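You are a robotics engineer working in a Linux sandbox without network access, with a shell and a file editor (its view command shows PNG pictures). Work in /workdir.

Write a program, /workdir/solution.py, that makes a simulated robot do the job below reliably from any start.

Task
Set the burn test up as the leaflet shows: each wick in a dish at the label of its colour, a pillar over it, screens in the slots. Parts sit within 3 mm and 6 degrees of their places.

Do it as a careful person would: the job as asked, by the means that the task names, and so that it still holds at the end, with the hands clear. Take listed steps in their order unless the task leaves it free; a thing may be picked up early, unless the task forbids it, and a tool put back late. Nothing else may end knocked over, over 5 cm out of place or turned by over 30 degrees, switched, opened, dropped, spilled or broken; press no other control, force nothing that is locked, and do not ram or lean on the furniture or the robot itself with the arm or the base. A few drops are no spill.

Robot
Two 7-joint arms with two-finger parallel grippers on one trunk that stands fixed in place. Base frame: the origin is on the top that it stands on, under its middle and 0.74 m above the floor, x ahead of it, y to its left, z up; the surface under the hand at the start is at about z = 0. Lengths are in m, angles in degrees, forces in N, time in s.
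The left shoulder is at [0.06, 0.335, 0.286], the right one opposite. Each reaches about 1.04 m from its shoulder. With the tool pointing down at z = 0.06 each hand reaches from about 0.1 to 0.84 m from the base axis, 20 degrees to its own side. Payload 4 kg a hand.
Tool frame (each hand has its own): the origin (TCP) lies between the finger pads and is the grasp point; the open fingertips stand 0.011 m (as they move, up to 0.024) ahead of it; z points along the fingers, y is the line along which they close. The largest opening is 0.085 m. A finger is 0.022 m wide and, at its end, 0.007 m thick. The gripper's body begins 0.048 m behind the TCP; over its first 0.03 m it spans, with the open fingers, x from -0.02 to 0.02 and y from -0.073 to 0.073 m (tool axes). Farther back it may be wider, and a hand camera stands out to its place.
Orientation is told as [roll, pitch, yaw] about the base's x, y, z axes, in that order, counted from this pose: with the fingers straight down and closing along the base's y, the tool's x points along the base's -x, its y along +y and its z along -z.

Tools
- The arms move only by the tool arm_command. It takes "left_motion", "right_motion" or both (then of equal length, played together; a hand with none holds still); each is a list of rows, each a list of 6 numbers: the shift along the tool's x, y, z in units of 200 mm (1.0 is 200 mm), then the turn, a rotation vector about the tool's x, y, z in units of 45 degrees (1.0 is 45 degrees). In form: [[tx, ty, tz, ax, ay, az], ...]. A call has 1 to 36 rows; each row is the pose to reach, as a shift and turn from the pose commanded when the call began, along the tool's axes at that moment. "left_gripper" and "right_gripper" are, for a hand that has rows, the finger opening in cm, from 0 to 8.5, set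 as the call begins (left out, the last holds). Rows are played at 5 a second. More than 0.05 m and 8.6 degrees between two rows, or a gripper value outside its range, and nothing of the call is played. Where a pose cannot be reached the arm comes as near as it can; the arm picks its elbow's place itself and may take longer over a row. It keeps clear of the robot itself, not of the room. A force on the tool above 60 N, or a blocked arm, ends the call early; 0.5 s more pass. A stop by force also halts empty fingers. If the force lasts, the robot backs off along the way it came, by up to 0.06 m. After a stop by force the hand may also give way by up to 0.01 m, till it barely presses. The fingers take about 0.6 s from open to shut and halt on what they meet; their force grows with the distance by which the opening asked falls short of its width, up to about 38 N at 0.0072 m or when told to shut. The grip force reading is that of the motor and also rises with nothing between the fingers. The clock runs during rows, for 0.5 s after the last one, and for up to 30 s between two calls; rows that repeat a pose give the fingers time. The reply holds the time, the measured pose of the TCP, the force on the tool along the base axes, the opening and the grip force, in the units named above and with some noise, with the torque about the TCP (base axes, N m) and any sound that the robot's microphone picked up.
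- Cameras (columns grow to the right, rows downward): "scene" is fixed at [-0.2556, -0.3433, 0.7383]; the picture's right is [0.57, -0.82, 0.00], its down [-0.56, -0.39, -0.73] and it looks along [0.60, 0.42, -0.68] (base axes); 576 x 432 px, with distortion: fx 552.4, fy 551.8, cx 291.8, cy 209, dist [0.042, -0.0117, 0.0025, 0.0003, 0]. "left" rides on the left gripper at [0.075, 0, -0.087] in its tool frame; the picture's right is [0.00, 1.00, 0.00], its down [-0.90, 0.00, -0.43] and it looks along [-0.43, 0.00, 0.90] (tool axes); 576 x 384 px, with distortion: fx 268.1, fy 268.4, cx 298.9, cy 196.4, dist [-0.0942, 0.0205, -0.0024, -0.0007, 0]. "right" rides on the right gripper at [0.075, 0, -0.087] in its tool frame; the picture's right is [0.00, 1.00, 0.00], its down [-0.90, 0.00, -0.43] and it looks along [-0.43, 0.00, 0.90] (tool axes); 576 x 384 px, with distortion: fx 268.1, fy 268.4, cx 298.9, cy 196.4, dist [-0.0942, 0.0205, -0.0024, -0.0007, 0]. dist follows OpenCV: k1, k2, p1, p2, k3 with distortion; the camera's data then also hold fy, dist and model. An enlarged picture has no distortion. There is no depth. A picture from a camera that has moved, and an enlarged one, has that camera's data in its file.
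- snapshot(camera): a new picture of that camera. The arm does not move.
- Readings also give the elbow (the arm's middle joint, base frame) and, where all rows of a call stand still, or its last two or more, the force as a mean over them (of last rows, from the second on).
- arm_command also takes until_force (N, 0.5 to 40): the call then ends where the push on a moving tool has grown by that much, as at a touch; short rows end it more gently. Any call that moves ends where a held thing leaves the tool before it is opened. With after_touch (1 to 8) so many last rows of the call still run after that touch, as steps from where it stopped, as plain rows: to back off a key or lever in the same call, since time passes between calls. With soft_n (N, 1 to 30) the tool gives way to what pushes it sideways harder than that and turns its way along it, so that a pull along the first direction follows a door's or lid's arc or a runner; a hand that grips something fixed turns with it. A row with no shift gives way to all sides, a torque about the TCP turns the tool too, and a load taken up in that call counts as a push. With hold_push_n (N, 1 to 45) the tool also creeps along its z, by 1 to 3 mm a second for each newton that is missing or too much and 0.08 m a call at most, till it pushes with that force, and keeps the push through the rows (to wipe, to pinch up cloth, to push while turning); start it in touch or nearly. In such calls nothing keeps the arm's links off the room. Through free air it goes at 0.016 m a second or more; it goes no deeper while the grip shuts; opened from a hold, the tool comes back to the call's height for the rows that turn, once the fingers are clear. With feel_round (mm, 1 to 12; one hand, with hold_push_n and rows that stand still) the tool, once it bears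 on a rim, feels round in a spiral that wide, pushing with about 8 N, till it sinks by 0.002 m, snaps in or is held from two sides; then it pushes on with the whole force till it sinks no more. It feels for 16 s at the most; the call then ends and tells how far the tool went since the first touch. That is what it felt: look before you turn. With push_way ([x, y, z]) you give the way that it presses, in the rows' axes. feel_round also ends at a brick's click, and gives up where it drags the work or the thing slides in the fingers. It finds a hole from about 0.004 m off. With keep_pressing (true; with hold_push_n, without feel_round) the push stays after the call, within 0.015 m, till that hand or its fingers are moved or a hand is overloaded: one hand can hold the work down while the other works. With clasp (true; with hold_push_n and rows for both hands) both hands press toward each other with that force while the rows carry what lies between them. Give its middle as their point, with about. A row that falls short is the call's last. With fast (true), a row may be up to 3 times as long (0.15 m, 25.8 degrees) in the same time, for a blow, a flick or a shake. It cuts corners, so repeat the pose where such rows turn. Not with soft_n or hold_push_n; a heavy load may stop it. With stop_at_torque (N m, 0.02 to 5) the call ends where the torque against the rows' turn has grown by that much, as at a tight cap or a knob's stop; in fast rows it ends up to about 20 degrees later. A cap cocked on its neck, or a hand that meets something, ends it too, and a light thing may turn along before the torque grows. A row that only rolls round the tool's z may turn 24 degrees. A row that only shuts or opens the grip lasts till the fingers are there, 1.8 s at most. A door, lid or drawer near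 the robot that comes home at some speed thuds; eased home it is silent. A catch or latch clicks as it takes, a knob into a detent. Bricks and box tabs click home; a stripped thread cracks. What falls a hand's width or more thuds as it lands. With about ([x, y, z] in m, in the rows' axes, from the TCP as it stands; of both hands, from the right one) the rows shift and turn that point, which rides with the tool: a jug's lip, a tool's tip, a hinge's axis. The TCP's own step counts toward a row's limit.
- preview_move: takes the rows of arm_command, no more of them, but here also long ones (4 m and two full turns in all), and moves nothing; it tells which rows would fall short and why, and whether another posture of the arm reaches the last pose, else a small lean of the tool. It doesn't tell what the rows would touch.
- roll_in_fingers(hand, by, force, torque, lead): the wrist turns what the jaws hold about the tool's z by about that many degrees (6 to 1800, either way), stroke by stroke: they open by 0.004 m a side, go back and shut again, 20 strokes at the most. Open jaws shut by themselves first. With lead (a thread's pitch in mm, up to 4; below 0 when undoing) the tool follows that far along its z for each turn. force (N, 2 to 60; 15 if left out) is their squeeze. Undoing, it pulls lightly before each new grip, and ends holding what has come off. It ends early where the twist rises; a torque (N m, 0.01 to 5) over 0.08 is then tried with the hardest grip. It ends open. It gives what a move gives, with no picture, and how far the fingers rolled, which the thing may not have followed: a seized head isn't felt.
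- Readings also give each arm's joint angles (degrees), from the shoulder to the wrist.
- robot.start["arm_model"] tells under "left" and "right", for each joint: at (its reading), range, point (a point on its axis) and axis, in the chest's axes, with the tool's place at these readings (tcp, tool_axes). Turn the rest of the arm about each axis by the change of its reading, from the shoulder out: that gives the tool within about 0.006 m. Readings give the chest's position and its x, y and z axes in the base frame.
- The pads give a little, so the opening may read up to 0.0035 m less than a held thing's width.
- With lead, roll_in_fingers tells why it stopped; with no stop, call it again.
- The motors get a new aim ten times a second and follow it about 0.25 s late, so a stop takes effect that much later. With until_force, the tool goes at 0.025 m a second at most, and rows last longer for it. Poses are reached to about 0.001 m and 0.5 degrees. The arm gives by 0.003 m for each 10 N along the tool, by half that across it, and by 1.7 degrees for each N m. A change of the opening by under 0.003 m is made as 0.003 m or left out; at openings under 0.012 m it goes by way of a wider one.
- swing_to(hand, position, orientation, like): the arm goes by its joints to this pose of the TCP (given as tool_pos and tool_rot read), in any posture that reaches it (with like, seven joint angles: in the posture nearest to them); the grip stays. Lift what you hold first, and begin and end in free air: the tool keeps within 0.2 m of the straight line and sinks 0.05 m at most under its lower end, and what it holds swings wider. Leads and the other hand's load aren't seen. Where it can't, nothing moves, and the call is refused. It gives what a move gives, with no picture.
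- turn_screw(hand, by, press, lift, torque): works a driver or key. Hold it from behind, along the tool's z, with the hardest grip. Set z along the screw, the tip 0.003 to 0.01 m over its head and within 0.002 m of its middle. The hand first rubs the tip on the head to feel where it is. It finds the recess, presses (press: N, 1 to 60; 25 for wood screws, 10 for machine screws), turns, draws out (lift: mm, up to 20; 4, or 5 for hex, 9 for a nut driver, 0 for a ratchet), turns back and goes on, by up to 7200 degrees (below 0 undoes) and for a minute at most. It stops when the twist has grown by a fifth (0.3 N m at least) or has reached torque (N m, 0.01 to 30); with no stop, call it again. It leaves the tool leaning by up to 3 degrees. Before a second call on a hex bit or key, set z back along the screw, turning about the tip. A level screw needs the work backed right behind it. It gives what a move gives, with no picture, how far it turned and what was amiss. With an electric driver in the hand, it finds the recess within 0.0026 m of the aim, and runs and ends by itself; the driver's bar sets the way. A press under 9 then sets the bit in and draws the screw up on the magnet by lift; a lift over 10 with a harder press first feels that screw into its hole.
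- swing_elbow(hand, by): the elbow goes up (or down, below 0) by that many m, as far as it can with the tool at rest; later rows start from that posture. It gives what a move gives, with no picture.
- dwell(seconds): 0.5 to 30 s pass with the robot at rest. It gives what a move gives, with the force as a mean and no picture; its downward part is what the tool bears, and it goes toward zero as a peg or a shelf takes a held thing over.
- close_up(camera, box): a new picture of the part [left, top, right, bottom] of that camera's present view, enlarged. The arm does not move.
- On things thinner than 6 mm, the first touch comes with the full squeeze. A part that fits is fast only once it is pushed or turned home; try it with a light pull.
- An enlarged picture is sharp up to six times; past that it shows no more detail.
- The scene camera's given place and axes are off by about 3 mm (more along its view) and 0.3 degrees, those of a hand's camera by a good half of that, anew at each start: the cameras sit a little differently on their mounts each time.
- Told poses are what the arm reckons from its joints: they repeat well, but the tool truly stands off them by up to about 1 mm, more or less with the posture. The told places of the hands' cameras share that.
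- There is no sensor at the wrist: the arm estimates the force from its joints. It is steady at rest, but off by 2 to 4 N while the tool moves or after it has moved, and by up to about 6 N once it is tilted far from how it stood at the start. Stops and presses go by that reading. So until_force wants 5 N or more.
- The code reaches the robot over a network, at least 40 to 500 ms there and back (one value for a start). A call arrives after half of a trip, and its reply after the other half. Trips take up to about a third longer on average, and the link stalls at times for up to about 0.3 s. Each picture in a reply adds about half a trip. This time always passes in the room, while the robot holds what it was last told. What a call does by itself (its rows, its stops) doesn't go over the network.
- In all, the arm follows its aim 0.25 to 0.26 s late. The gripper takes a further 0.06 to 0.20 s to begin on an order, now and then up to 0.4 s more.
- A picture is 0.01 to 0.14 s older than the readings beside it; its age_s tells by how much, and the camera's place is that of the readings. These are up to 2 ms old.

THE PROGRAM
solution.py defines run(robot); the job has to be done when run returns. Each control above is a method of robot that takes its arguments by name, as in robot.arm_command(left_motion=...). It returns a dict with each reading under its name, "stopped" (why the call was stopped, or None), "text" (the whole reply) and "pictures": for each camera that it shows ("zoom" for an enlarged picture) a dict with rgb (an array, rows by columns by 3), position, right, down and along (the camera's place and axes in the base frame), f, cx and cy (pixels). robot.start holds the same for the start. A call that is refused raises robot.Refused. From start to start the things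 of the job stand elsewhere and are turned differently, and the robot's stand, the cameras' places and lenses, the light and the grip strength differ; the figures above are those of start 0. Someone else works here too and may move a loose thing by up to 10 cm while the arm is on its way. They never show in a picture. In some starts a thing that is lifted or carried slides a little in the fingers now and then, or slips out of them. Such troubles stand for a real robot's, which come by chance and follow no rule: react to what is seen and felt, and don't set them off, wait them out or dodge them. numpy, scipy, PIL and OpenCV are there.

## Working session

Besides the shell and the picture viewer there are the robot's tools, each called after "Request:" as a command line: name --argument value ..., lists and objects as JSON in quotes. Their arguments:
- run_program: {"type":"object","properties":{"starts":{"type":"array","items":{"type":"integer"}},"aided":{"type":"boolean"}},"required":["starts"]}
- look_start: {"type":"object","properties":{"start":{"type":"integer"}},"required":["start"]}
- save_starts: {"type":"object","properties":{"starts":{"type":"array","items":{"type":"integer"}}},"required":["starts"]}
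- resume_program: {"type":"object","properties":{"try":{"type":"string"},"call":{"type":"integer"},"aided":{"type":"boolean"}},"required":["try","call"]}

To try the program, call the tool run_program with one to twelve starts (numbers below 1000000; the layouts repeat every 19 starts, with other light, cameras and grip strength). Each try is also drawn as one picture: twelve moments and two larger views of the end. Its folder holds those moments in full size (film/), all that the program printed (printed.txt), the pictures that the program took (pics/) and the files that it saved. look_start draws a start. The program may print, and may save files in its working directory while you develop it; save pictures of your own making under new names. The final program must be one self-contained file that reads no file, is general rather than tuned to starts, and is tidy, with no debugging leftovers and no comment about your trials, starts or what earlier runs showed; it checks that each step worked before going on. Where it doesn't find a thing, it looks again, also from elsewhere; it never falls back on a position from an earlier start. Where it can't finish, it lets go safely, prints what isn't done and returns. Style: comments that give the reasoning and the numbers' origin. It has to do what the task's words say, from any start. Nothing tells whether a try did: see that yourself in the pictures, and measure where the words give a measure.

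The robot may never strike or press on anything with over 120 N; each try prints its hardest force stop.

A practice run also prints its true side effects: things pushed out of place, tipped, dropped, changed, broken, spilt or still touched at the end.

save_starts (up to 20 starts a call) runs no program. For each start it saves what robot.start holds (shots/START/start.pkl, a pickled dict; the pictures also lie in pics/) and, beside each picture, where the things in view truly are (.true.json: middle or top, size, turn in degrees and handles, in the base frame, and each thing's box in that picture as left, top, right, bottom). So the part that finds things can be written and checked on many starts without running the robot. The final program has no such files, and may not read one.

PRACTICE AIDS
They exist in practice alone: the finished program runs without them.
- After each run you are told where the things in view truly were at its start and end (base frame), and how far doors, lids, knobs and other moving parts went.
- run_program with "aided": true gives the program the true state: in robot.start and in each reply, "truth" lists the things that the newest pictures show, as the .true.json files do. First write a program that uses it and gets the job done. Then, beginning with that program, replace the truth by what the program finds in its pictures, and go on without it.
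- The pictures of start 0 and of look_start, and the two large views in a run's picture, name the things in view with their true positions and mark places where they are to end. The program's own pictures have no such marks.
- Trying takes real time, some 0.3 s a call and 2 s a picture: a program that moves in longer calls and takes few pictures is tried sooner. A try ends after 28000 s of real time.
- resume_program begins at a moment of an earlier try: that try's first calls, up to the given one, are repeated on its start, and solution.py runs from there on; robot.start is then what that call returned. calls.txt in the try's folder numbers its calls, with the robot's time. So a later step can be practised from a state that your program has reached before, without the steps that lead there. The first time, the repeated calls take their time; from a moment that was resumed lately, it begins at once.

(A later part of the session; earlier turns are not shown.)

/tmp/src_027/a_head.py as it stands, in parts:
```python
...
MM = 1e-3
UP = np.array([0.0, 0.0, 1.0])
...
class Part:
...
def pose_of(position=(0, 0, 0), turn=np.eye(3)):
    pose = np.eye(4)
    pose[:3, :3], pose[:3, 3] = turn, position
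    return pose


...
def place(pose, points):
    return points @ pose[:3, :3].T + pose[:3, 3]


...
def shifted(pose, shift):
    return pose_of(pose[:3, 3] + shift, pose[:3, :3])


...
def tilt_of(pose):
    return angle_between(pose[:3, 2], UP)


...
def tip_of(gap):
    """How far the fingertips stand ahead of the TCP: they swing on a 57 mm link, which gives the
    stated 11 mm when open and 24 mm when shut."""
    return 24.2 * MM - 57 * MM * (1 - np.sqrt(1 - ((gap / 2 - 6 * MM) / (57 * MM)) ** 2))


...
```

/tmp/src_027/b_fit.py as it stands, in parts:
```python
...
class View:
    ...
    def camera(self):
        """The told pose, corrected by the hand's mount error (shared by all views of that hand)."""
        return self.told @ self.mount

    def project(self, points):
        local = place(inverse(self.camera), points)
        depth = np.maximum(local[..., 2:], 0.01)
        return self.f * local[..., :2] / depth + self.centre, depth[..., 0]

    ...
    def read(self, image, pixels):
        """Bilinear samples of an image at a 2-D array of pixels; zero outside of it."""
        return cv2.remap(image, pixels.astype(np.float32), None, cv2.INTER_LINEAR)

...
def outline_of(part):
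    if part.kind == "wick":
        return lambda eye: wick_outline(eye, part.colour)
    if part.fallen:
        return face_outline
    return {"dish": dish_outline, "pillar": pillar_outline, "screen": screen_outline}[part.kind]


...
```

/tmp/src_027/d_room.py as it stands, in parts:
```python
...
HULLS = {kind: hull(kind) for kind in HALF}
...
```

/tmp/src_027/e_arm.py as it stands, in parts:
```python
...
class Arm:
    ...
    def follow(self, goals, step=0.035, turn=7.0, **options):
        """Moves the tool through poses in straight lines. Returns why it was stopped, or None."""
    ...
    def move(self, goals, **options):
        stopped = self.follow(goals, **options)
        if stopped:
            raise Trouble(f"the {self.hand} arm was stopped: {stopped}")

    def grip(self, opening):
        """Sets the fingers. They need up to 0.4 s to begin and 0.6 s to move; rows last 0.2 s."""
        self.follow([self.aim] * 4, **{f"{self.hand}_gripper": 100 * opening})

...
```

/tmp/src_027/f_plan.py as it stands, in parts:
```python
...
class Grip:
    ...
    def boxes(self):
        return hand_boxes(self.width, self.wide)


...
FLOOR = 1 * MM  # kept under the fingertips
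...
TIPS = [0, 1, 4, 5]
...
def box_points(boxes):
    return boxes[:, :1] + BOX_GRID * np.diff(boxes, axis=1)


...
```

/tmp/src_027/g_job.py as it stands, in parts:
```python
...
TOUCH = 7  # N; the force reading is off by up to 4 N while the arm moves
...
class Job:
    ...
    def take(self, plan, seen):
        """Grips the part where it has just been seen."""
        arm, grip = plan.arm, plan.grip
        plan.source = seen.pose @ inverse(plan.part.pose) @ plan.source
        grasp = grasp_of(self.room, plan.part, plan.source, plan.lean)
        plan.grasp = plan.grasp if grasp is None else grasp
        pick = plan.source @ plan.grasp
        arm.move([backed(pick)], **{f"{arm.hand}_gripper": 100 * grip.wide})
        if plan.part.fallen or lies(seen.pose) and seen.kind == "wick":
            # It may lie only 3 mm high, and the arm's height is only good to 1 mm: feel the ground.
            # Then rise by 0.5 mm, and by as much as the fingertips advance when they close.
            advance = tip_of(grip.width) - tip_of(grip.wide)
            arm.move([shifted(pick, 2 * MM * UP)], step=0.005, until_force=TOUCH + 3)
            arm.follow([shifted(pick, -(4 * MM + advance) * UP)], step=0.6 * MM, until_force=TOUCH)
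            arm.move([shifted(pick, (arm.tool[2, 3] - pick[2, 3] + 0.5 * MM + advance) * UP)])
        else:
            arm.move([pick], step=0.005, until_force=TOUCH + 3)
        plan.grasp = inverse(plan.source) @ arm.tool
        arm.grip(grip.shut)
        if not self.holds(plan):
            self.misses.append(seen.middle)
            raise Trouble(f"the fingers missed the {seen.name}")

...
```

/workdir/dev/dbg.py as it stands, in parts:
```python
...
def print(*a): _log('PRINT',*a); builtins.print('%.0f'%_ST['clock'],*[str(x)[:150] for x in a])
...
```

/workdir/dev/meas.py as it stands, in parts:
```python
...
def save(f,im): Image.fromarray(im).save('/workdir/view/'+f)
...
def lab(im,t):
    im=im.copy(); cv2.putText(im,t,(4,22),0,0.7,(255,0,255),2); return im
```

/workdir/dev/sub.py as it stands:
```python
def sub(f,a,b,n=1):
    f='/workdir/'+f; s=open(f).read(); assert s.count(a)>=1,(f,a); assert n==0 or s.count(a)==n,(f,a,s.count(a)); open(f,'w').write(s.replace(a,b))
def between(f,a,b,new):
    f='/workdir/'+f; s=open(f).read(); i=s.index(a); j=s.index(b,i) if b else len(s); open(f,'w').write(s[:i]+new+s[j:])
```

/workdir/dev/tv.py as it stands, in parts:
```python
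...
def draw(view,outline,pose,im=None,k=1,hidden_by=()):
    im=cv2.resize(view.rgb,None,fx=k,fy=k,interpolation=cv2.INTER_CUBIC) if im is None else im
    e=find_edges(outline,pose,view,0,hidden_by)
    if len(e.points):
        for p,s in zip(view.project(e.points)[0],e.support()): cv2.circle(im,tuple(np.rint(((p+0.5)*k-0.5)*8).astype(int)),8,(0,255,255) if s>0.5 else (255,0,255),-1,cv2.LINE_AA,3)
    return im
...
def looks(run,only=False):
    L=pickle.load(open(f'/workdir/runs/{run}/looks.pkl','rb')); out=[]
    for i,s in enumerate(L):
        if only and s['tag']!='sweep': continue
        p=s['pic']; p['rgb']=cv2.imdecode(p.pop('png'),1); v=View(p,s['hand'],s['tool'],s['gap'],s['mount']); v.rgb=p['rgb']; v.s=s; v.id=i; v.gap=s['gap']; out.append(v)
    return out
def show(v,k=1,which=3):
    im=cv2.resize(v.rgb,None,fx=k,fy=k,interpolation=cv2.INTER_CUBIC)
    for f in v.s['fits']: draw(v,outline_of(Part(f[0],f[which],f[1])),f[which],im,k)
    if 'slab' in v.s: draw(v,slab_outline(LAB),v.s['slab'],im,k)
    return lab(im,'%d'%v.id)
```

```bash
cd /workdir; sed -n 69,97p runs/027_start58/log.txt | cut -c1-260; sed -n 176,202p runs/027_start58/log.txt | cut -c1-400; ls runs/027_start58; ls runs/027_start58/film; cat runs/027_start58/printed.txt | tail -30
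```

```text
 193.5 PLAN dish right lean -30 tilt 21 cost 1.3 [213.6 435.9  19.1] -> [228.2 227.9  25. ] 
 197.9    swing#99 l [330. 520. 360.] dq 8
 201.7    swing#100 r [205.2 416.1 160. ] dq 2
 202.9    mv#101 r [205.4 415.9  89.3] e [ 0.2 -0.2  0.4] 0.3deg F [ 0.6 -0.4 -0.3] gap 85.2 q [77 59 -2 54  0 46 51] 
 202.9   fit v37 dish 0.14 moved [-3.4  3.5 -1. ] 0.2deg 
 202.9   fit v37 dish 0.61 moved [-12.6   9.4  -2.8] 1.6deg 
 204.3    mv#103 r [190.6 426.8  85. ] e [ 0.4 -0.7  0.2] 0.2deg F [2.2 0.8 0. ] gap 68.4 q [78 60 -3 53  0 45 51] 
 206.8    mv#104 r [192.4 445.7  38.9] e [ 0.6 -0.3  0.5] 0.2deg F [0.8 1.2 0.4] gap 68.4 q [78 66 -3 48  0 44 51] 
 208.4    mv#105 r [192.6 445.9  38.9] e [ 0.8 -0.1  0.5] 0.2deg F [0.6 1.1 0.6] gap 50.4 q [78 66 -3 48  0 44 51] 
 210.1    mv#106 r [192.6 445.9  38.8] e [ 0.8 -0.1  0.4] 0.2deg F [0.8 1.  0.5] gap 68.4 q [78 66 -3 48  0 44 51] 
 211.5    mv#107 r [190.8 427.   84.7] e [ 0.6 -0.5 -0.1] 0.2deg F [ 0.9  1.  -0.1] gap 68.4 q [78 60 -3 53  1 45 51] 
 213.0    mv#108 r [190.9 427.2  84.9] e [ 0.7 -0.3  0.1] 0.2deg F [0.4 0.9 0.8] gap 85.2 q [78 60 -3 53  1 45 51] 
 213.0 PRINT Trouble: the fingers missed the dish
 220.4    swing#110 r [ 440. -160.  320.] dq 0
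 237.2    swing#125 l [440. 480. 320.] dq 3
 248.2 GATHER [('dish', [155.0, 501.0, 10.0], 0), ('red wick', [242.0, 553.0, 43.0], 0), ('green wick', [290.0, 510.0, 43.0], 0), ('blue wick', [502.0, 460.0, 29.0], 96), ('pillar', [105.0, -14.0, 26.0], 0), ('pillar', [316.0, -46.0, 35.0], 0), ('pillar', [182
 248.2 INSPECT ['dish', 'dish']
 276.8    swing#139 l [377.9 218.2 160. ] dq 1
 281.9    swing#143 l [377.9 218.2 160. ] dq 2
 287.0    swing#147 l [377.9 218.2 160. ] dq 2
 287.0   slab v50 0.89 n796 [0.1 0.1 0.3] 0.02deg
 287.0   fit v51 dish 0.77 moved [ 0.6 -0.2  0.3] 0.7deg  CHECK n3
 287.0   fit v52 dish 0.76 moved [-0.3  0.1  0.3] 0.2deg  CHECK n3
 290.5    swing#151 l [330. 520. 360.] dq 3
 293.0    swing#152 r [305.1 -43.3 160. ] dq 2
 293.8    mv#153 r [304.8 -42.9 139.5] e [-0.3  0.4 -0.2] 0.2deg F [ 0.7  0.4 -0.2] gap 85.2 q [ 50  22   2 114  -1  44 -21] 
 293.8   fit v59 pillar 0.80 moved [ 0.2 -0.2 -0.9] 0.8deg 
 293.8 SURVEY [('dish', [155.0, 501.0, 10.0], 0), ('red wick', [242.0, 553.0, 43.0], 0), ('green wick', [290.0, 510.0, 43.0], 0), ('blue wick', [502.0, 460.0, 29.0], 96), ('pillar', [105.0, -14.0, 26.0], 0), ('pillar', [316.0, -46.0, 35.0], 0), ('pillar', [182
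 293.8 PLAN dish left lean 20 tilt 0 cost 1.3 [154.9 501.3  10. ] -> [228.2 227.9  25. ] 
 480.4    mv#227 l [228.5 228.3 160.1] e [0.3 0.4 0.1] 0.1deg F [-0.6  2.4  0.3] gap 85.2 q [  27   -1   -4  140    0   41 -111] 
 485.4    swing#230 l [228.2 227.9 220. ] dq 0
 486.3    mv#231 l [228.5 228.2 160. ] e [0.3 0.3 0. ] 0.1deg F [-2.1  0.9  2.1] gap 85.2 q [ 32  -1   1 140   0  41 -31] 
 491.3    swing#234 l [228.2 227.9 220. ] dq 1
 492.3    mv#235 l [227.8 228.3 160.4] e [-0.4  0.4  0.4] 0.3deg F [-1.4  2.2  1.6] gap 85.2 q [ 32  -2   2 140   0  41  49] 
 492.3   slab v81 0.87 n684 [ 0.1 -0.1  0. ] 0.03deg
 492.3   fit v82 red wick 0.80 moved [ 1.  -0.5  0.6] 0.1deg  CHECK n3
 492.3 PRINT Trouble: there is no free way to move a wick
 527.1    swing#239 l [440. 480. 320.] dq 1
 542.8    swing#254 r [ 440. -160.  320.] dq 2
 556.4 GATHER [('blue wick', [508.0, 455.0, 6.0], 97), ('pillar', [106.0, -15.0, 26.0], 0), ('pillar', [316.0, -46.0, 35.0], 0), ('pillar', [182.0, -109.0, 20.0], 88), ('screen', [446.0, -48.0, 55.0], 2), ('screen', [382.0, -47.0, 56.0], 2)]
 556.4 INSPECT ['dish', 'dish', 'dish', 'red wick', 'green wick']
 589.3    swing#268 l [308.  222.7 160. ] dq 2
 594.7    swing#275 l [308.  222.7 160. ] dq 4
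 600.2    swing#282 l [308.  222.7 160. ] dq 1
 600.2   slab v99 0.89 n881 [ 0.1 -0.   0.1] 0.01deg
 600.2   fit v100 dish 0.79 moved [ 0.6 -0.3  0.3] 0.6deg  CHECK n3
 600.2   fit v101 dish 0.79 moved [ 0.4 -0.3  0.3] 0.3deg  CHECK n3
 600.2   fit v102 dish 0.74 moved [-0.4  0.2  0.3] 0.5deg  CHECK n3
 600.2   fit v103 red wick 0.83 moved [ 1.3 -0.6  0.3] 0.5deg  CHECK n3
 600.2   fit v104 green wick 0.88 moved [ 0.4 -0.2  0.6] 0.1deg  CHECK n3
 605.0    swing#289 l [330. 520. 360.] dq 13
 607.7    swing#290 r [305.6 -42.9 160. ] dq 1
 608.5    mv#291 r [305.3 -42.4 139.5] e [-0.3  0.5 -0.2] 0.2deg F [-1.   1.8  0.9] gap 85.2 q [ 50  22   1 114  -1  44 -20] 
 608.5   fit v117 pillar 0.77 moved [-0.5  0.1 -0.8] 0.7deg 
 608.5 SURVEY [('blue wick', [508.0, 455.0, 6.0], 97), ('pillar', [106.0, -15.0, 26.0], 0), ('pillar', [316.0, -46.0, 35.0], 0), ('pillar', [182.0, -109.0, 19.0], 92), ('screen', [446.0, -48.0, 55.0], 2), ('screen', [382.0, -47.0, 56.0], 2)]
 608.5 PLAN blue wick left lean -80 tilt 97 cost 0.9 [507.8 454.7   6.3] -> [170.  513.7   7. ] STATION
calls.txt
film
film.png
log.txt
looks.pkl
pics
printed.txt
solution.py
state1.pkl
state2.pkl
state3.pkl
state4.pkl
00_0s.png
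01_30s.png
02_70s.png
03_124s.png
04_163s.png
05_204s.png
06_293s.png
07_396s.png
08_552s.png
09_693s.png
10_901s.png
11_1075s.png
213 Trouble: the fingers missed the dish
492 Trouble: there is no free way to move a wick
943 Trouble: the right arm was stopped: stopped in row 5 (right hand): the held thing left the tool; the commanded pose is now the measured one
1074 The burn test is set up.
```

```bash
cd /workdir; cat dev/tv.py; cat dev/rj.py; cat src/c_find.py
```

```text
# offline helpers on top of src
import glob,time,sys
exec(open('/workdir/dev/meas.py').read())
for f in sorted(glob.glob('/workdir/src/[a-g]_*.py')): exec(compile(open(f).read(),f,'exec'))
def toolpose(v): return pose_of(v['pos'],Rotation.from_euler('xyz',v['rot'],degrees=True).as_matrix()@TOOL_DOWN)
def mkviews(d,mounts=None):
    mounts=mounts or {h:np.eye(4) for h in HANDS}; out=[]
    for v in d['views']:
        w=View(v['pic'],v['hand'],toolpose(v),v['gap'],mounts[v['hand']]); w.tag=v['tag']; w.rgb=v['pic']['rgb']; w.truth=v.get('truth'); w.gap=v['gap']; out.append(w)
    return out,mounts
def trueslab(T):
    t=[t for t in T if 'slab' in t['name']][0]; return pose_of([*t['centre'][:2],0],about('z',t['yaw']))
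def yaw(P): return np.degrees(np.arctan2(P[1,0],P[0,0]))
def draw(view,outline,pose,im=None,k=1,hidden_by=()):
    im=cv2.resize(view.rgb,None,fx=k,fy=k,interpolation=cv2.INTER_CUBIC) if im is None else im
    e=find_edges(outline,pose,view,0,hidden_by)
    if len(e.points):
        for p,s in zip(view.project(e.points)[0],e.support()): cv2.circle(im,tuple(np.rint(((p+0.5)*k-0.5)*8).astype(int)),8,(0,255,255) if s>0.5 else (255,0,255),-1,cv2.LINE_AA,3)
    return im
LAB=('red','green','blue')
def calib(s):
    d=survey(s); V,M=mkviews(d); S=trueslab(d['truth']); P={}
    for h in HANDS: P[h]=calibrate([v for v in V if v.hand==h and v.tag in('cal','wide')],slab_outline(LAB),S)
    return d,V,M,P
KIND={'drip dish':'dish','wick':'wick','pillar':'pillar','draught':'screen'}
def trueparts(T):
    out=[]
    for t in T:
        for k,kind in KIND.items():
            if k in t['name']:
                R=about('z',t['yaw']) if kind=='screen' else np.eye(3)
                p=Part(kind,pose_of(np.array(t['centre'])-UP*HEIGHT[kind]/2,R),t['name'].split()[0] if kind=='wick' else ''); p.t=t; out.append(p)
    return out
def crop(view,outline,pose,size=400,pad=1.25,hidden_by=()):
    s=outline(place(inverse(pose),view.camera[:3,3])); uv=view.project(place(pose,s[:,:3]))[0]
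    c=(uv.min(0)+uv.max(0))/2; r=max((uv.max(0)-uv.min(0)).max()/2*pad,20); k=size/2/r
    A=np.array([[k,0,size/2-k*c[0]],[0,k,size/2-k*c[1]]]); im=cv2.warpAffine(view.rgb,A,(size,size),flags=cv2.INTER_CUBIC)
    e=find_edges(outline,pose,view,0,hidden_by)
    if len(e.points):
        for p,s in zip(view.project(e.points)[0],e.support()): cv2.circle(im,tuple(np.rint((A[:,:2]@p+A[:,2])*8).astype(int)),9,(0,255,255) if s>0.5 else (255,0,255),-1,cv2.LINE_AA,3)
    return im
def looks(run,only=False):
    L=pickle.load(open(f'/workdir/runs/{run}/looks.pkl','rb')); out=[]
    for i,s in enumerate(L):
        if only and s['tag']!='sweep': continue
        p=s['pic']; p['rgb']=cv2.imdecode(p.pop('png'),1); v=View(p,s['hand'],s['tool'],s['gap'],s['mount']); v.rgb=p['rgb']; v.s=s; v.id=i; v.gap=s['gap']; out.append(v)
    return out
def show(v,k=1,which=3):
    im=cv2.resize(v.rgb,None,fx=k,fy=k,interpolation=cv2.INTER_CUBIC)
    for f in v.s['fits']: draw(v,outline_of(Part(f[0],f[which],f[1])),f[which],im,k)
    if 'slab' in v.s: draw(v,slab_outline(LAB),v.s['slab'],im,k)
    return lab(im,'%d'%v.id)
# rebuild a Job from a run
exec(open('/workdir/dev/tv.py').read())
class FR: Refused=RuntimeError
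def rejob(run,n,filled,lay=None):
    s=int(run.split('start')[1])%19
    r=FR(); r.start=pickle.load(open(f'/workdir/shots/{s}/start.pkl','rb')); job=Job(r)
    for a in job.arms: a.tool=a.aim=a.park; a.joints=a.posture(a.park)
    V=looks(run,True); st=pickle.load(open(f'/workdir/runs/{run}/state{n}.pkl','rb')); st1=pickle.load(open(sorted(__import__('glob').glob(f'/workdir/runs/{run}/state?.pkl'))[0],'rb'))
    sw=[v for v in V if v.s['tag']=='sweep']; job.sweeps=[sw[i:i+12] for i in range(0,len(sw),12)]; job.V=V
    job.slabs=st['slabs']; job.room=Room(sw[:12],st1['slabs']['left'],[a.column() for a in job.arms]); job.outline=slab_outline(LAB)
    job.room.furnish(job.slabs['left'],[Part(*p) for p in st1['loose']])
    job.loose=[Part(*p) for p in st['loose']]; job.room.furnish(job.slabs['left'],job.loose)
    job.seats=[Part(kind,pose_of((x,RECESS_Y,SEATED[kind])),c if kind=='wick' else '') for kind in ('dish','wick','pillar') for x,c in zip(RECESS_X,LAB)]
    job.seats+=[Part('screen',pose_of((x,SLOT_Y,SEATED['screen']),about('z',90))) for x in SLOT_X]
    job.filled={job.seats[i] for i in filled}
    return job
def plan(job,kind):
    goals=[job.on_slab(s) for s in job.open_seats(kind)]; parts=[p for p in job.loose if p.kind==kind]
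    sp=lambda part:[job.space(a,part) for a in job.arms]
    return sp,parts,goals


# ---------------------------------------------------------------------------------------------
# Finding the things in the survey pictures
# ---------------------------------------------------------------------------------------------
# Plans of the table: cell [row, column] lies at x = PLAN_X + row * CELL, y = PLAN_Y + column * CELL.
CELL, PLAN_X, PLAN_Y, PLAN_SHAPE = 2 * MM, -0.02, -0.46, (350, 640)
# The evidence from which a part counts as seen: between what real parts get and what cloth, wood
# grain or print get. A close picture of a free part shows more; fingers or its seat hide some of it.
SEEN, SEEN_FREE, SEEN_PARTLY = {"dish": 0.41, "wick": 0.45, "pillar": 0.57, "screen": 0.48}, 0.48, 0.4


def cell_point(row, column, z):
    return np.stack(np.broadcast_arrays(PLAN_X + row * CELL, PLAN_Y + column * CELL, z), -1)


def cell_of(points):
    index = np.rint((points[..., :2] - [PLAN_X, PLAN_Y]) / CELL).astype(int)
    return np.clip(index[..., 0], 0, PLAN_SHAPE[0] - 1), np.clip(index[..., 1], 0, PLAN_SHAPE[1] - 1)


def balanced(view):
    """Log colours with the table at zero: it is grey and fills most of a survey picture."""
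    greyish = np.abs(view.log - view.log.mean(axis=2, keepdims=True)).max(axis=2) < 0.22
    return view.log - np.median(view.log[greyish & (view.clear > 0)], axis=0)


def plan_of(views, cues, z):
    """The mean of one cue picture per view on the plane at height z. What really lies at that
    height falls on the same cells from all views; the rest is smeared out."""
    total, count = 0, 0
    for view, cue in zip(views, cues):
        lens = np.array([[view.f, 0, view.centre[0]], [0, view.f, view.centre[1]], [0, 0, 1]])
        cells = np.array([[0, CELL, PLAN_X], [CELL, 0, PLAN_Y], [0, 0, z], [0, 0, 1]])
        seen = view.clear.astype(np.float32)[..., None]
        both = cv2.warpPerspective(np.dstack([cue, np.ones_like(seen)]).astype(np.float32) * seen,
                                   lens @ inverse(view.camera)[:3] @ cells, PLAN_SHAPE[::-1],
                                   flags=cv2.INTER_LINEAR | cv2.WARP_INVERSE_MAP)
        total, count = total + both[..., :-1], count + both[..., -1:]
    return np.squeeze(total / np.maximum(count, 2))


def blobs(plan, z, radius, most):
    """The middles of the most marked patches of about that radius in a plan."""
    size = radius / CELL
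    marked = cv2.GaussianBlur(plan, (0, 0), 0.5 * size) - cv2.GaussianBlur(plan, (0, 0), 1.2 * size)
    rows, columns = np.nonzero((marked == ndimage.maximum_filter(marked, int(1.5 * size))) & (marked > 0.05))
    best = np.argsort(-marked[rows, columns])[:most]
    return cell_point(rows[best], columns[best], z)


def bars(plan, z, half, most, headings, apart=0.03, frame=0):
    """The poses (x along the bar) at which a rectangle covers the most marked cells of a plan.
    With a frame's width, only the frame is to be marked, and what lies in it blank."""
    reach = int(np.hypot(*half) / CELL) + 1
    offsets = np.stack(np.mgrid[-reach:reach + 1, -reach:reach + 1], -1) * CELL
    cover = []
    for heading in headings:
        depth = half - np.abs(offsets @ about("z", heading)[:2, :2])
        outer, inner = (np.clip((depth - inset) / CELL + 0.5, 0, 1).prod(axis=2) for inset in (0, frame))
        kernel = (outer - inner) / (outer - inner).sum() - inner / inner.sum() if frame else outer / outer.sum()
        cover.append(cv2.filter2D(plan.astype(np.float32), -1, kernel, borderType=cv2.BORDER_CONSTANT))
    best, heading = np.max(cover, axis=0), np.take(headings, np.argmax(cover, axis=0))
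    peaks = best == ndimage.maximum_filter(best, int(2 * apart / CELL))
    rows, columns = np.nonzero(peaks & (best > (0.1 if frame else 0.4)))
    order = np.argsort(-best[rows, columns])[:most]
    return [pose_of(cell_point(row, column, z), about("z", heading[row, column]))
            for row, column in zip(rows[order], columns[order])]


def thin(cue, level):
    """0 to 1 where a cue stands out by level in a line of under 11 pixels."""
    ridge = cv2.morphologyEx(cue.astype(np.float32), cv2.MORPH_TOPHAT, np.ones((11, 11), np.uint8))
    return cv2.dilate(np.clip(ridge / level - 0.4, 0, 1), np.ones((3, 3), np.uint8))


def streaks(volume, heights, axes, length, most):
    """Middle and direction of the best marked straight runs of that length in a stack of plans."""
    seeds = np.argwhere(volume > 0.5)
    seeds = seeds[::len(seeds) // 5000 + 1]
    pitches = [heights[1] - heights[0], CELL, CELL]
    runs = np.linspace(-0.5, 0.5, 13)[:, None, None] * length * axes[:, [2, 0, 1]] / pitches
    reach = int(np.abs(runs).max()) + 2
    padded = np.pad(volume, reach)
    strides = np.array(padded.strides) // padded.itemsize
    starts = (seeds + reach) @ strides
    marks = sum(padded.ravel()[starts[:, None] + steps] for steps in np.rint(runs).astype(int) @ strides)
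    middles, best = cell_point(seeds[:, 1], seeds[:, 2], heights[seeds[:, 0]]), marks.max(axis=1) / len(runs)
    for _ in range(most):
        if best.max(initial=0) > 0.4:
            seed = np.argmax(best)
            best[gap_between(middles, middles[seed]) < 15 * MM] = 0
            yield middles[seed], axes[np.argmax(marks[seed])]


def views_of(points, views):
    """The views that show these points; those of one hand if it has three, as the arms differ by 1 mm."""
    showing = [view for view in views if view.shows(view.project(points)[0]).all()]
    own = max(([view for view in showing if view.hand == hand] for hand in HANDS), key=len)
    return own if len(own) >= 3 else showing


def find_slab(views):
    """The slab's pose and the colours of its labels from -x to +x, or None."""
    hues = [balanced(view) @ np.array(list(HUES.values())).T for view in views]
    plans = plan_of(views, [np.clip(hue - 0.3, 0, 0.4) / 0.4 for hue in hues], SLAB_TOP)
    spots = {colour: blobs(plans[..., i].copy(), SLAB_TOP, 15 * MM, 8) for i, colour in enumerate(HUES)}
    best, best_score = None, 0.45
    for labels in itertools.permutations(HUES):
        for first, middle, last in itertools.product(*(spots[colour] for colour in labels)):
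            # A blob may lie anywhere along its 60 mm label.
            if abs(gap_between(first, last) - 0.2) > 0.05 or gap_between((first + last) / 2, middle) > 0.04:
                continue
            along = unit(last - first)
            turn = np.column_stack([along, np.cross(UP, along), UP])
            pose = pose_of((first + middle + last) / 3 - turn @ [0, LABEL_Y, SLAB_TOP], turn)
            showing = views_of(middle, views)
            pose, edges = fit(slab_outline(labels), pose, showing, (12, 4, 0, 0, 0, 2), pose[:3, 3], turn)
            if score_of(edges) > best_score:
                best, best_score = (pose, labels), score_of(edges)
    return best


def posed(kind, middle, axis, colour=""):
    return Part(kind, pose_of(middle - axis * HEIGHT[kind] / 2, least_turn(UP, axis)), colour)


def whiteness(colours):
    return np.clip(colours.min(axis=2) / 0.5, 0, 1)


def yellowness(colours):
    return np.clip((colours @ YELLOW - 0.25) / 0.35, 0, 1)


def directions(count):
    """Directions that the golden angle spreads evenly over the upper half sphere; 600 lie 6 degrees apart."""
    rise, turn = (np.arange(count) + 0.5) / count, np.arange(count) * 2.39996
    return np.column_stack([np.sqrt(1 - rise ** 2) * np.cos(turn), np.sqrt(1 - rise ** 2) * np.sin(turn), rise])


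def guesses(kind, views, room):
    """Rough poses in which parts of a kind may lie, each with the spread of its error."""
    colours = [balanced(view) for view in views]
    whites = [whiteness(c) for c in colours]
    headings = about("z", np.arange(0, 360, 30))[:, :, 0]
    if kind == "dish":
        for spot in blobs(plan_of(views, whites, 24 * MM), 18 * MM, HALF[kind], 10):
            for axis in (UP, *unit(UP + 0.3 * headings[::2])):
                yield posed(kind, spot, axis), (4, 4, 4, 7, 7, 0)
    elif kind == "pillar":
        yellows = [yellowness(c) for c in colours]
        # The top of a standing pillar may be burnt out to white.
        tops = [np.maximum(yellow, np.clip(c[..., 1] / 0.5 - 0.5, 0, 1)) for yellow, c in zip(yellows, colours)]
        for spot in blobs(plan_of(views, tops, 57 * MM), 31 * MM, HALF[kind], 24):
            yield posed(kind, spot, UP), (5, 5, 5, 2, 2, 0)
        for spot in blobs(plan_of(views, yellows, 26 * MM), 22 * MM, HALF[kind], 24):
            for axis in headings[:6]:
                yield posed(kind, spot, axis), (6, 6, 4, 3, 3, 10)
    elif kind == "wick":
        heights = np.arange(2, 92, 4) * MM
        cues = [np.dstack([thin(c @ hue, 0.2) for hue in STEM_HUES.values()]) for c in colours]
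        volume = np.stack([plan_of(views, cues, z) for z in heights]) * room.bare()[..., None]
        tabs = blobs(plan_of(views, whites, 7 * MM), 40 * MM, HALF[kind], 30)
        for i, colour in enumerate(HUES):
            for middle, axis in streaks(volume[..., i], heights, directions(600), 54 * MM, 16):
                for sign in (1, -1):
                    yield posed(kind, middle - sign * axis * 3 * MM, sign * axis, colour), (5, 5, 5, 6, 6, 6)
            for spot in tabs:
                yield posed(kind, spot, UP, colour), (3, 3, 4, 1, 1, 0)
            # A wick that lies on its tab's rim and its tip has its middle 6 mm over the ground.
            for level in np.searchsorted(heights, 5 * MM + np.array([0, BOARD_TOP, SLAB_TOP])):
                for bar in bars(volume[level, ..., i], heights[level], np.array([28, 1]) * MM, 6, range(0, 180, 6)):
                    for sign in (1, -1):
                        axis = unit(sign * bar[:3, 0] - LYING_WICK_SLOPE * UP)
                        yield posed(kind, bar[:3, 3] - 3 * MM * axis, axis, colour), (6, 6, 2, 2, 2, 3)
    else:
        top = BOARD_TOP + HEIGHT[kind]
        plan = plan_of(views, [thin(c.min(axis=2), 0.25) for c in colours], top)
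        for bar in bars(plan, top, np.array([HALF[kind], MM]), 8, range(0, 180, 3), 20 * MM):
            yield Part(kind, shifted(bar, -UP * HEIGHT[kind])), (4, 4, 2, 2, 2, 2)


def surface_cue(kind, view):
    """0 to 1 where a picture shows what such a part's surface may be: white, yellow or just plain."""
    if kind != "screen":
        return (whiteness if kind == "dish" else yellowness)(balanced(view))
    slope = np.linalg.norm(np.gradient(view.log, axis=(0, 1)), axis=0).max(axis=2)
    return cv2.erode(FAINT_EDGE ** 2 / (slope ** 2 + FAINT_EDGE ** 2), np.ones((3, 3), np.uint8))


def stray_guesses(kind, views, room):
    """Further guesses, for a part that has fallen: at any slant, and on top of other things."""
    cues, bare = [surface_cue(kind, view) for view in views], room.bare()
    for z in np.array([3, 15, 30, 50, 80] if kind == "screen" else [25, 45, 65]) * MM:
        plan = plan_of(views, cues, z)
        if kind == "screen":
            half = np.array([HALF[kind], HEIGHT[kind] / 2]) + 3 * MM
            edges = plan_of(views, [1 - cue for cue in cues], z) * bare
            for bar in bars(edges, z, half, 6, range(0, 180, 4), frame=7 * MM):
                for roll, pitch in ((0, 0), (20, 0), (-20, 0), (0, 20), (0, -20)):
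                    pose = bar @ pose_of(turn=about("y", pitch) @ about("x", 90 + roll))
                    yield Part(kind, pose @ pose_of(-UP * HEIGHT[kind] / 2)), (4, 4, 6, 8, 8, 3)
        else:
            for spot in blobs(plan * bare, z, HALF["pillar"], 8):
                for axis in directions(30):
                    yield posed(kind, spot, axis), (5, 5, 7, 10, 10, 10)


def evidence(part, edges):
    """The share of a part's outline that the pictures back; of a wick, stem and tab each."""
    if part.kind != "wick":
        return score_of(edges)
    support = edges.support()
    return np.sqrt(np.prod([support[chosen].sum() / max(chosen.sum(), 8) for chosen in (edges.tinted, ~edges.tinted)]))


def stem_contrast(part, views):
    """By how much each hue stands out along a wick's stem, against the ground 4 mm to either side."""
    stem, contrasts = place(part.pose, np.linspace(12, 64, 20)[:, None] * MM * UP), [np.zeros(3)]
    for view in views:
        side = unit(np.cross(stem - view.camera[:3, 3], part.pose[:3, 2]))
        pixels = view.project(stem + np.array([-4, 0, 4])[:, None, None] * MM * side)[0]
        left, middle, right = view.read(view.log, pixels) @ np.array(list(HUES.values())).T
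        contrasts.append((middle - np.maximum(left, right))[view.shows(pixels).all(axis=0)])
    return dict(zip(HUES, np.median(np.vstack(contrasts), axis=0)))


def right_way_round(part, view):
    """A pillar or a lying dish, turned end for end if the end that faces the camera calls for that.
    Both have one plain end, on which the brightness runs on evenly. On the other it jumps by a
    tenth or more: across the rim of the pillar's funnel, or from the dish's floor to its wall."""
    eye, top = place(inverse(part.pose), view.camera[:3, 3]), HEIGHT[part.kind]
    on_top = eye[2] > top / 2
    radii = np.array([6.5, 9.5, 12.5] if part.kind == "pillar" else [4, 13, 22]) * MM
    pixels = view.project(place(part.pose, np.stack([ring(radius, top * on_top, 24)[:, :3] for radius in radii])))[0]
    if abs(unit(eye - top * on_top * UP)[2]) < 0.4 or not view.shows(pixels).all():
        return part
    hollow = np.median(np.abs(np.diff(view.read(view.log, pixels).mean(axis=2), 2, axis=0))) > 0.055
    wrong = hollow == (on_top if part.kind == "pillar" else not on_top)
    return posed(part.kind, part.middle, -part.pose[:3, 2]) if wrong else part


def may_be_reversed(part):
    return part.kind == "pillar" or part.kind == "dish" and lies(part.pose)


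def refit(part, views, spread, axes=np.eye(3), pivot=None):
    """The part as these views show it, and the evidence for it."""
    pose, edges = fit(outline_of(part), part.pose, views, spread, part.middle if pivot is None else pivot, axes)
    return Part(part.kind, pose, part.colour), evidence(part, edges)


def ends_of(part):
    return place(part.pose, np.outer([0, HEIGHT[part.kind]], UP))


def fit_guesses(guessed, views, room):
    """The parts that two or more views bear out, the surest first, several to a spot."""
    found = []
    for guess, spread in guessed:
        showing, kind = views_of(ends_of(guess), views), guess.kind
        if len(showing) < 2 or not room.vacant(guess.middle):
            continue
        part, score = refit(guess, showing, spread)
        if score > 0.55 * SEEN[kind]:
            # A second search from there gets out of near misses, and tries the part end for end.
            again = [part]
            if may_be_reversed(part):
                again.append(posed(kind, part.middle, -part.pose[:3, 2]))
            found += [(part, score)] + [refit(other, showing, spread) for other in again]
    return [part for part, score in sorted(found, key=lambda entry: -entry[1])
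            if score > SEEN[part.kind] and room.vacant(ends_of(part)).all()]


def distinct(parts, apart):
    kept = []
    for part in parts:
        if all(gap_between(part.middle, other.middle) > apart for other in kept):
            kept.append(part)
    return kept


def find_parts(kind, views, room):
    """The parts of a kind that stand, lean or lie on the ground, the surest first."""
    found = fit_guesses(guesses(kind, views, room), views, room)
    if kind == "wick":
        found = [part for part in found if stem_contrast(part, views)[part.colour] > 0.05]
    return distinct(found, 20 * MM)


def find_strays(kind, views, room):
    """Fallen parts. From the side their outlines are plain rectangles, which many things have,
    so the surface within has to look right too."""
    def surface(part):
        inner = 0.3 * part.middle + 0.7 * place(part.pose, HULLS[kind])
        pixels = [view.project(inner)[0] for view in views]
        samples = [view.read(cue, at[None])[0][view.shows(at)] for view, cue, at in zip(views, cues, pixels)]
        return np.concatenate(samples).mean()

    if kind == "wick":
        return []  # find_parts tries all of its slants
    cues = [surface_cue(kind, view) for view in views]
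    found = fit_guesses(stray_guesses(kind, views, room), views, room)
    # The round ones are half in shade.
    return distinct((part for part in found if surface(part) > (0.7 if kind == "screen" else 0.4)), 35 * MM)


def in_fingers(part, view):
    """A held part as the view shows it, and the evidence. It can only have slid or turned in the
    plane of the pads. A slide goes downward; it is rare, so it has to fit clearly better."""
    axes, pads = view.tool[:3, :3], place(view.tool, PAD_HALF * UP)
    down = unit(axes[:, 1] * axes[2, 1] - UP)
    stayed, *slid = [refit(Part(part.kind, shifted(part.pose, slide * down), part.colour), [view],
                           (2, 0.4, 1.5, 0.5, 4, 0.5), axes, pads) for slide in np.arange(0, 20, 2.5) * MM]
    best = max(slid, key=lambda entry: entry[1])
    return best if best[1] > stayed[1] + 0.04 else stayed
```

```bash
cd /workdir; cat > /tmp/a.py <<'E'
exec(open('/workdir/dev/tv.py').read())
V=looks('027_start58')
ims=[show(V[i]) for i in (37,)]
save('a.png',np.hstack(ims))
E
python3 /tmp/a.py
```

```text
(no output)
```

View /workdir/view/a.png

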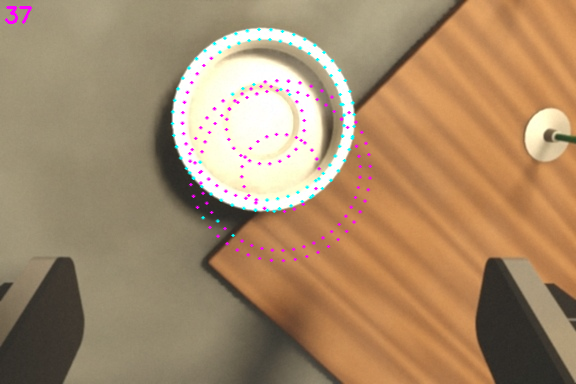

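```bash
cd /workdir; cat > /tmp/a.py <<'E'
exec(open('/workdir/dev/tv.py').read())
V=looks('027_start58')
v=V[37]
print(v.camera[:3,3], v.f)
for f in v.s['fits']: print(Part(f[0],f[3]).middle, tilt_of(f[3]), f[3][:3,2])
P=pose_of((0.155,0.501,0))
print(v.project(np.array([[0.155,0.501,0.02]])))
im=show(v)
draw(v,outline_of(Part('dish',P)),P,im,1)
ims=[im]+[lab(V[i].rgb.copy(),str(i)) for i in range(38,52) if V[i].hand=='left' and V[i].s['tag']=='sweep'][3:5]
save('a.png',np.hstack([cv2.resize(i,(576,384)) for i in ims]))
E
python3 /tmp/a.py
```

```text
[0.1541 0.4405 0.1905] 572.7
[0.2102 0.4395 0.0181] 21.24251463264329 [-0.3573  0.0599  0.9321]
[0.1975 0.4489 0.0153] 20.82669884555457 [-0.3539  0.0345  0.9347]
(array([[ 259.3823, -111.7608]]), array([0.1621]))
```

View /workdir/view/a.png

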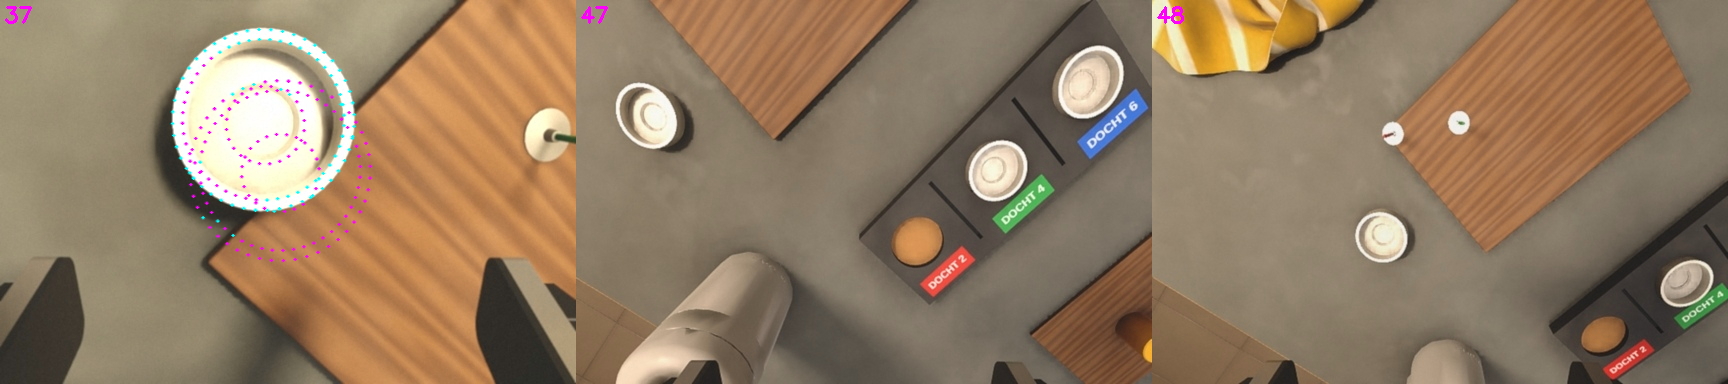

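```bash
cd /workdir; cat > /tmp/e.py <<'E'
exec(open('/workdir/dev/sub.py').read())
sub('src/g_job.py','''            # It may lie only 3 mm high, and the arm's height is only good to 1 mm: feel the ground.
            # Then rise by 0.5 mm, and by as much as the fingertips advance when they close.
            advance = tip_of(grip.width) - tip_of(grip.wide)
            arm.move([shifted(pick, 2 * MM * UP)], step=0.005, until_force=TOUCH + 3)
            arm.follow([shifted(pick, -(4 * MM + advance) * UP)], step=0.6 * MM, until_force=TOUCH)
''','''            # It may lie only 3 mm high, and the arm's height is only good to 1 mm: feel for the ground,
            # down to 3 mm under the part. Next to cloth the plan has kept the pads a few mm too high.
            # Then rise by 0.5 mm, and by as much as the fingertips advance when they close.
            advance = tip_of(grip.width) - tip_of(grip.wide)
            pads, under = place(pick, box_points(grip.boxes[TIPS])), place(seen.pose, HULLS[seen.kind])[:, 2].min()
            way = np.clip(pads[..., 2].min() - under, FLOOR, 8 * MM) + 3 * MM + advance
            arm.move([shifted(pick, 2 * MM * UP)], step=0.005, until_force=TOUCH + 3)
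            arm.follow([shifted(pick, -way * UP)], step=0.6 * MM, until_force=TOUCH)
''')
E
python3 /tmp/e.py; dev/mk.sh; awk 'length>120' src/*.py
```

```text
(no output)
```

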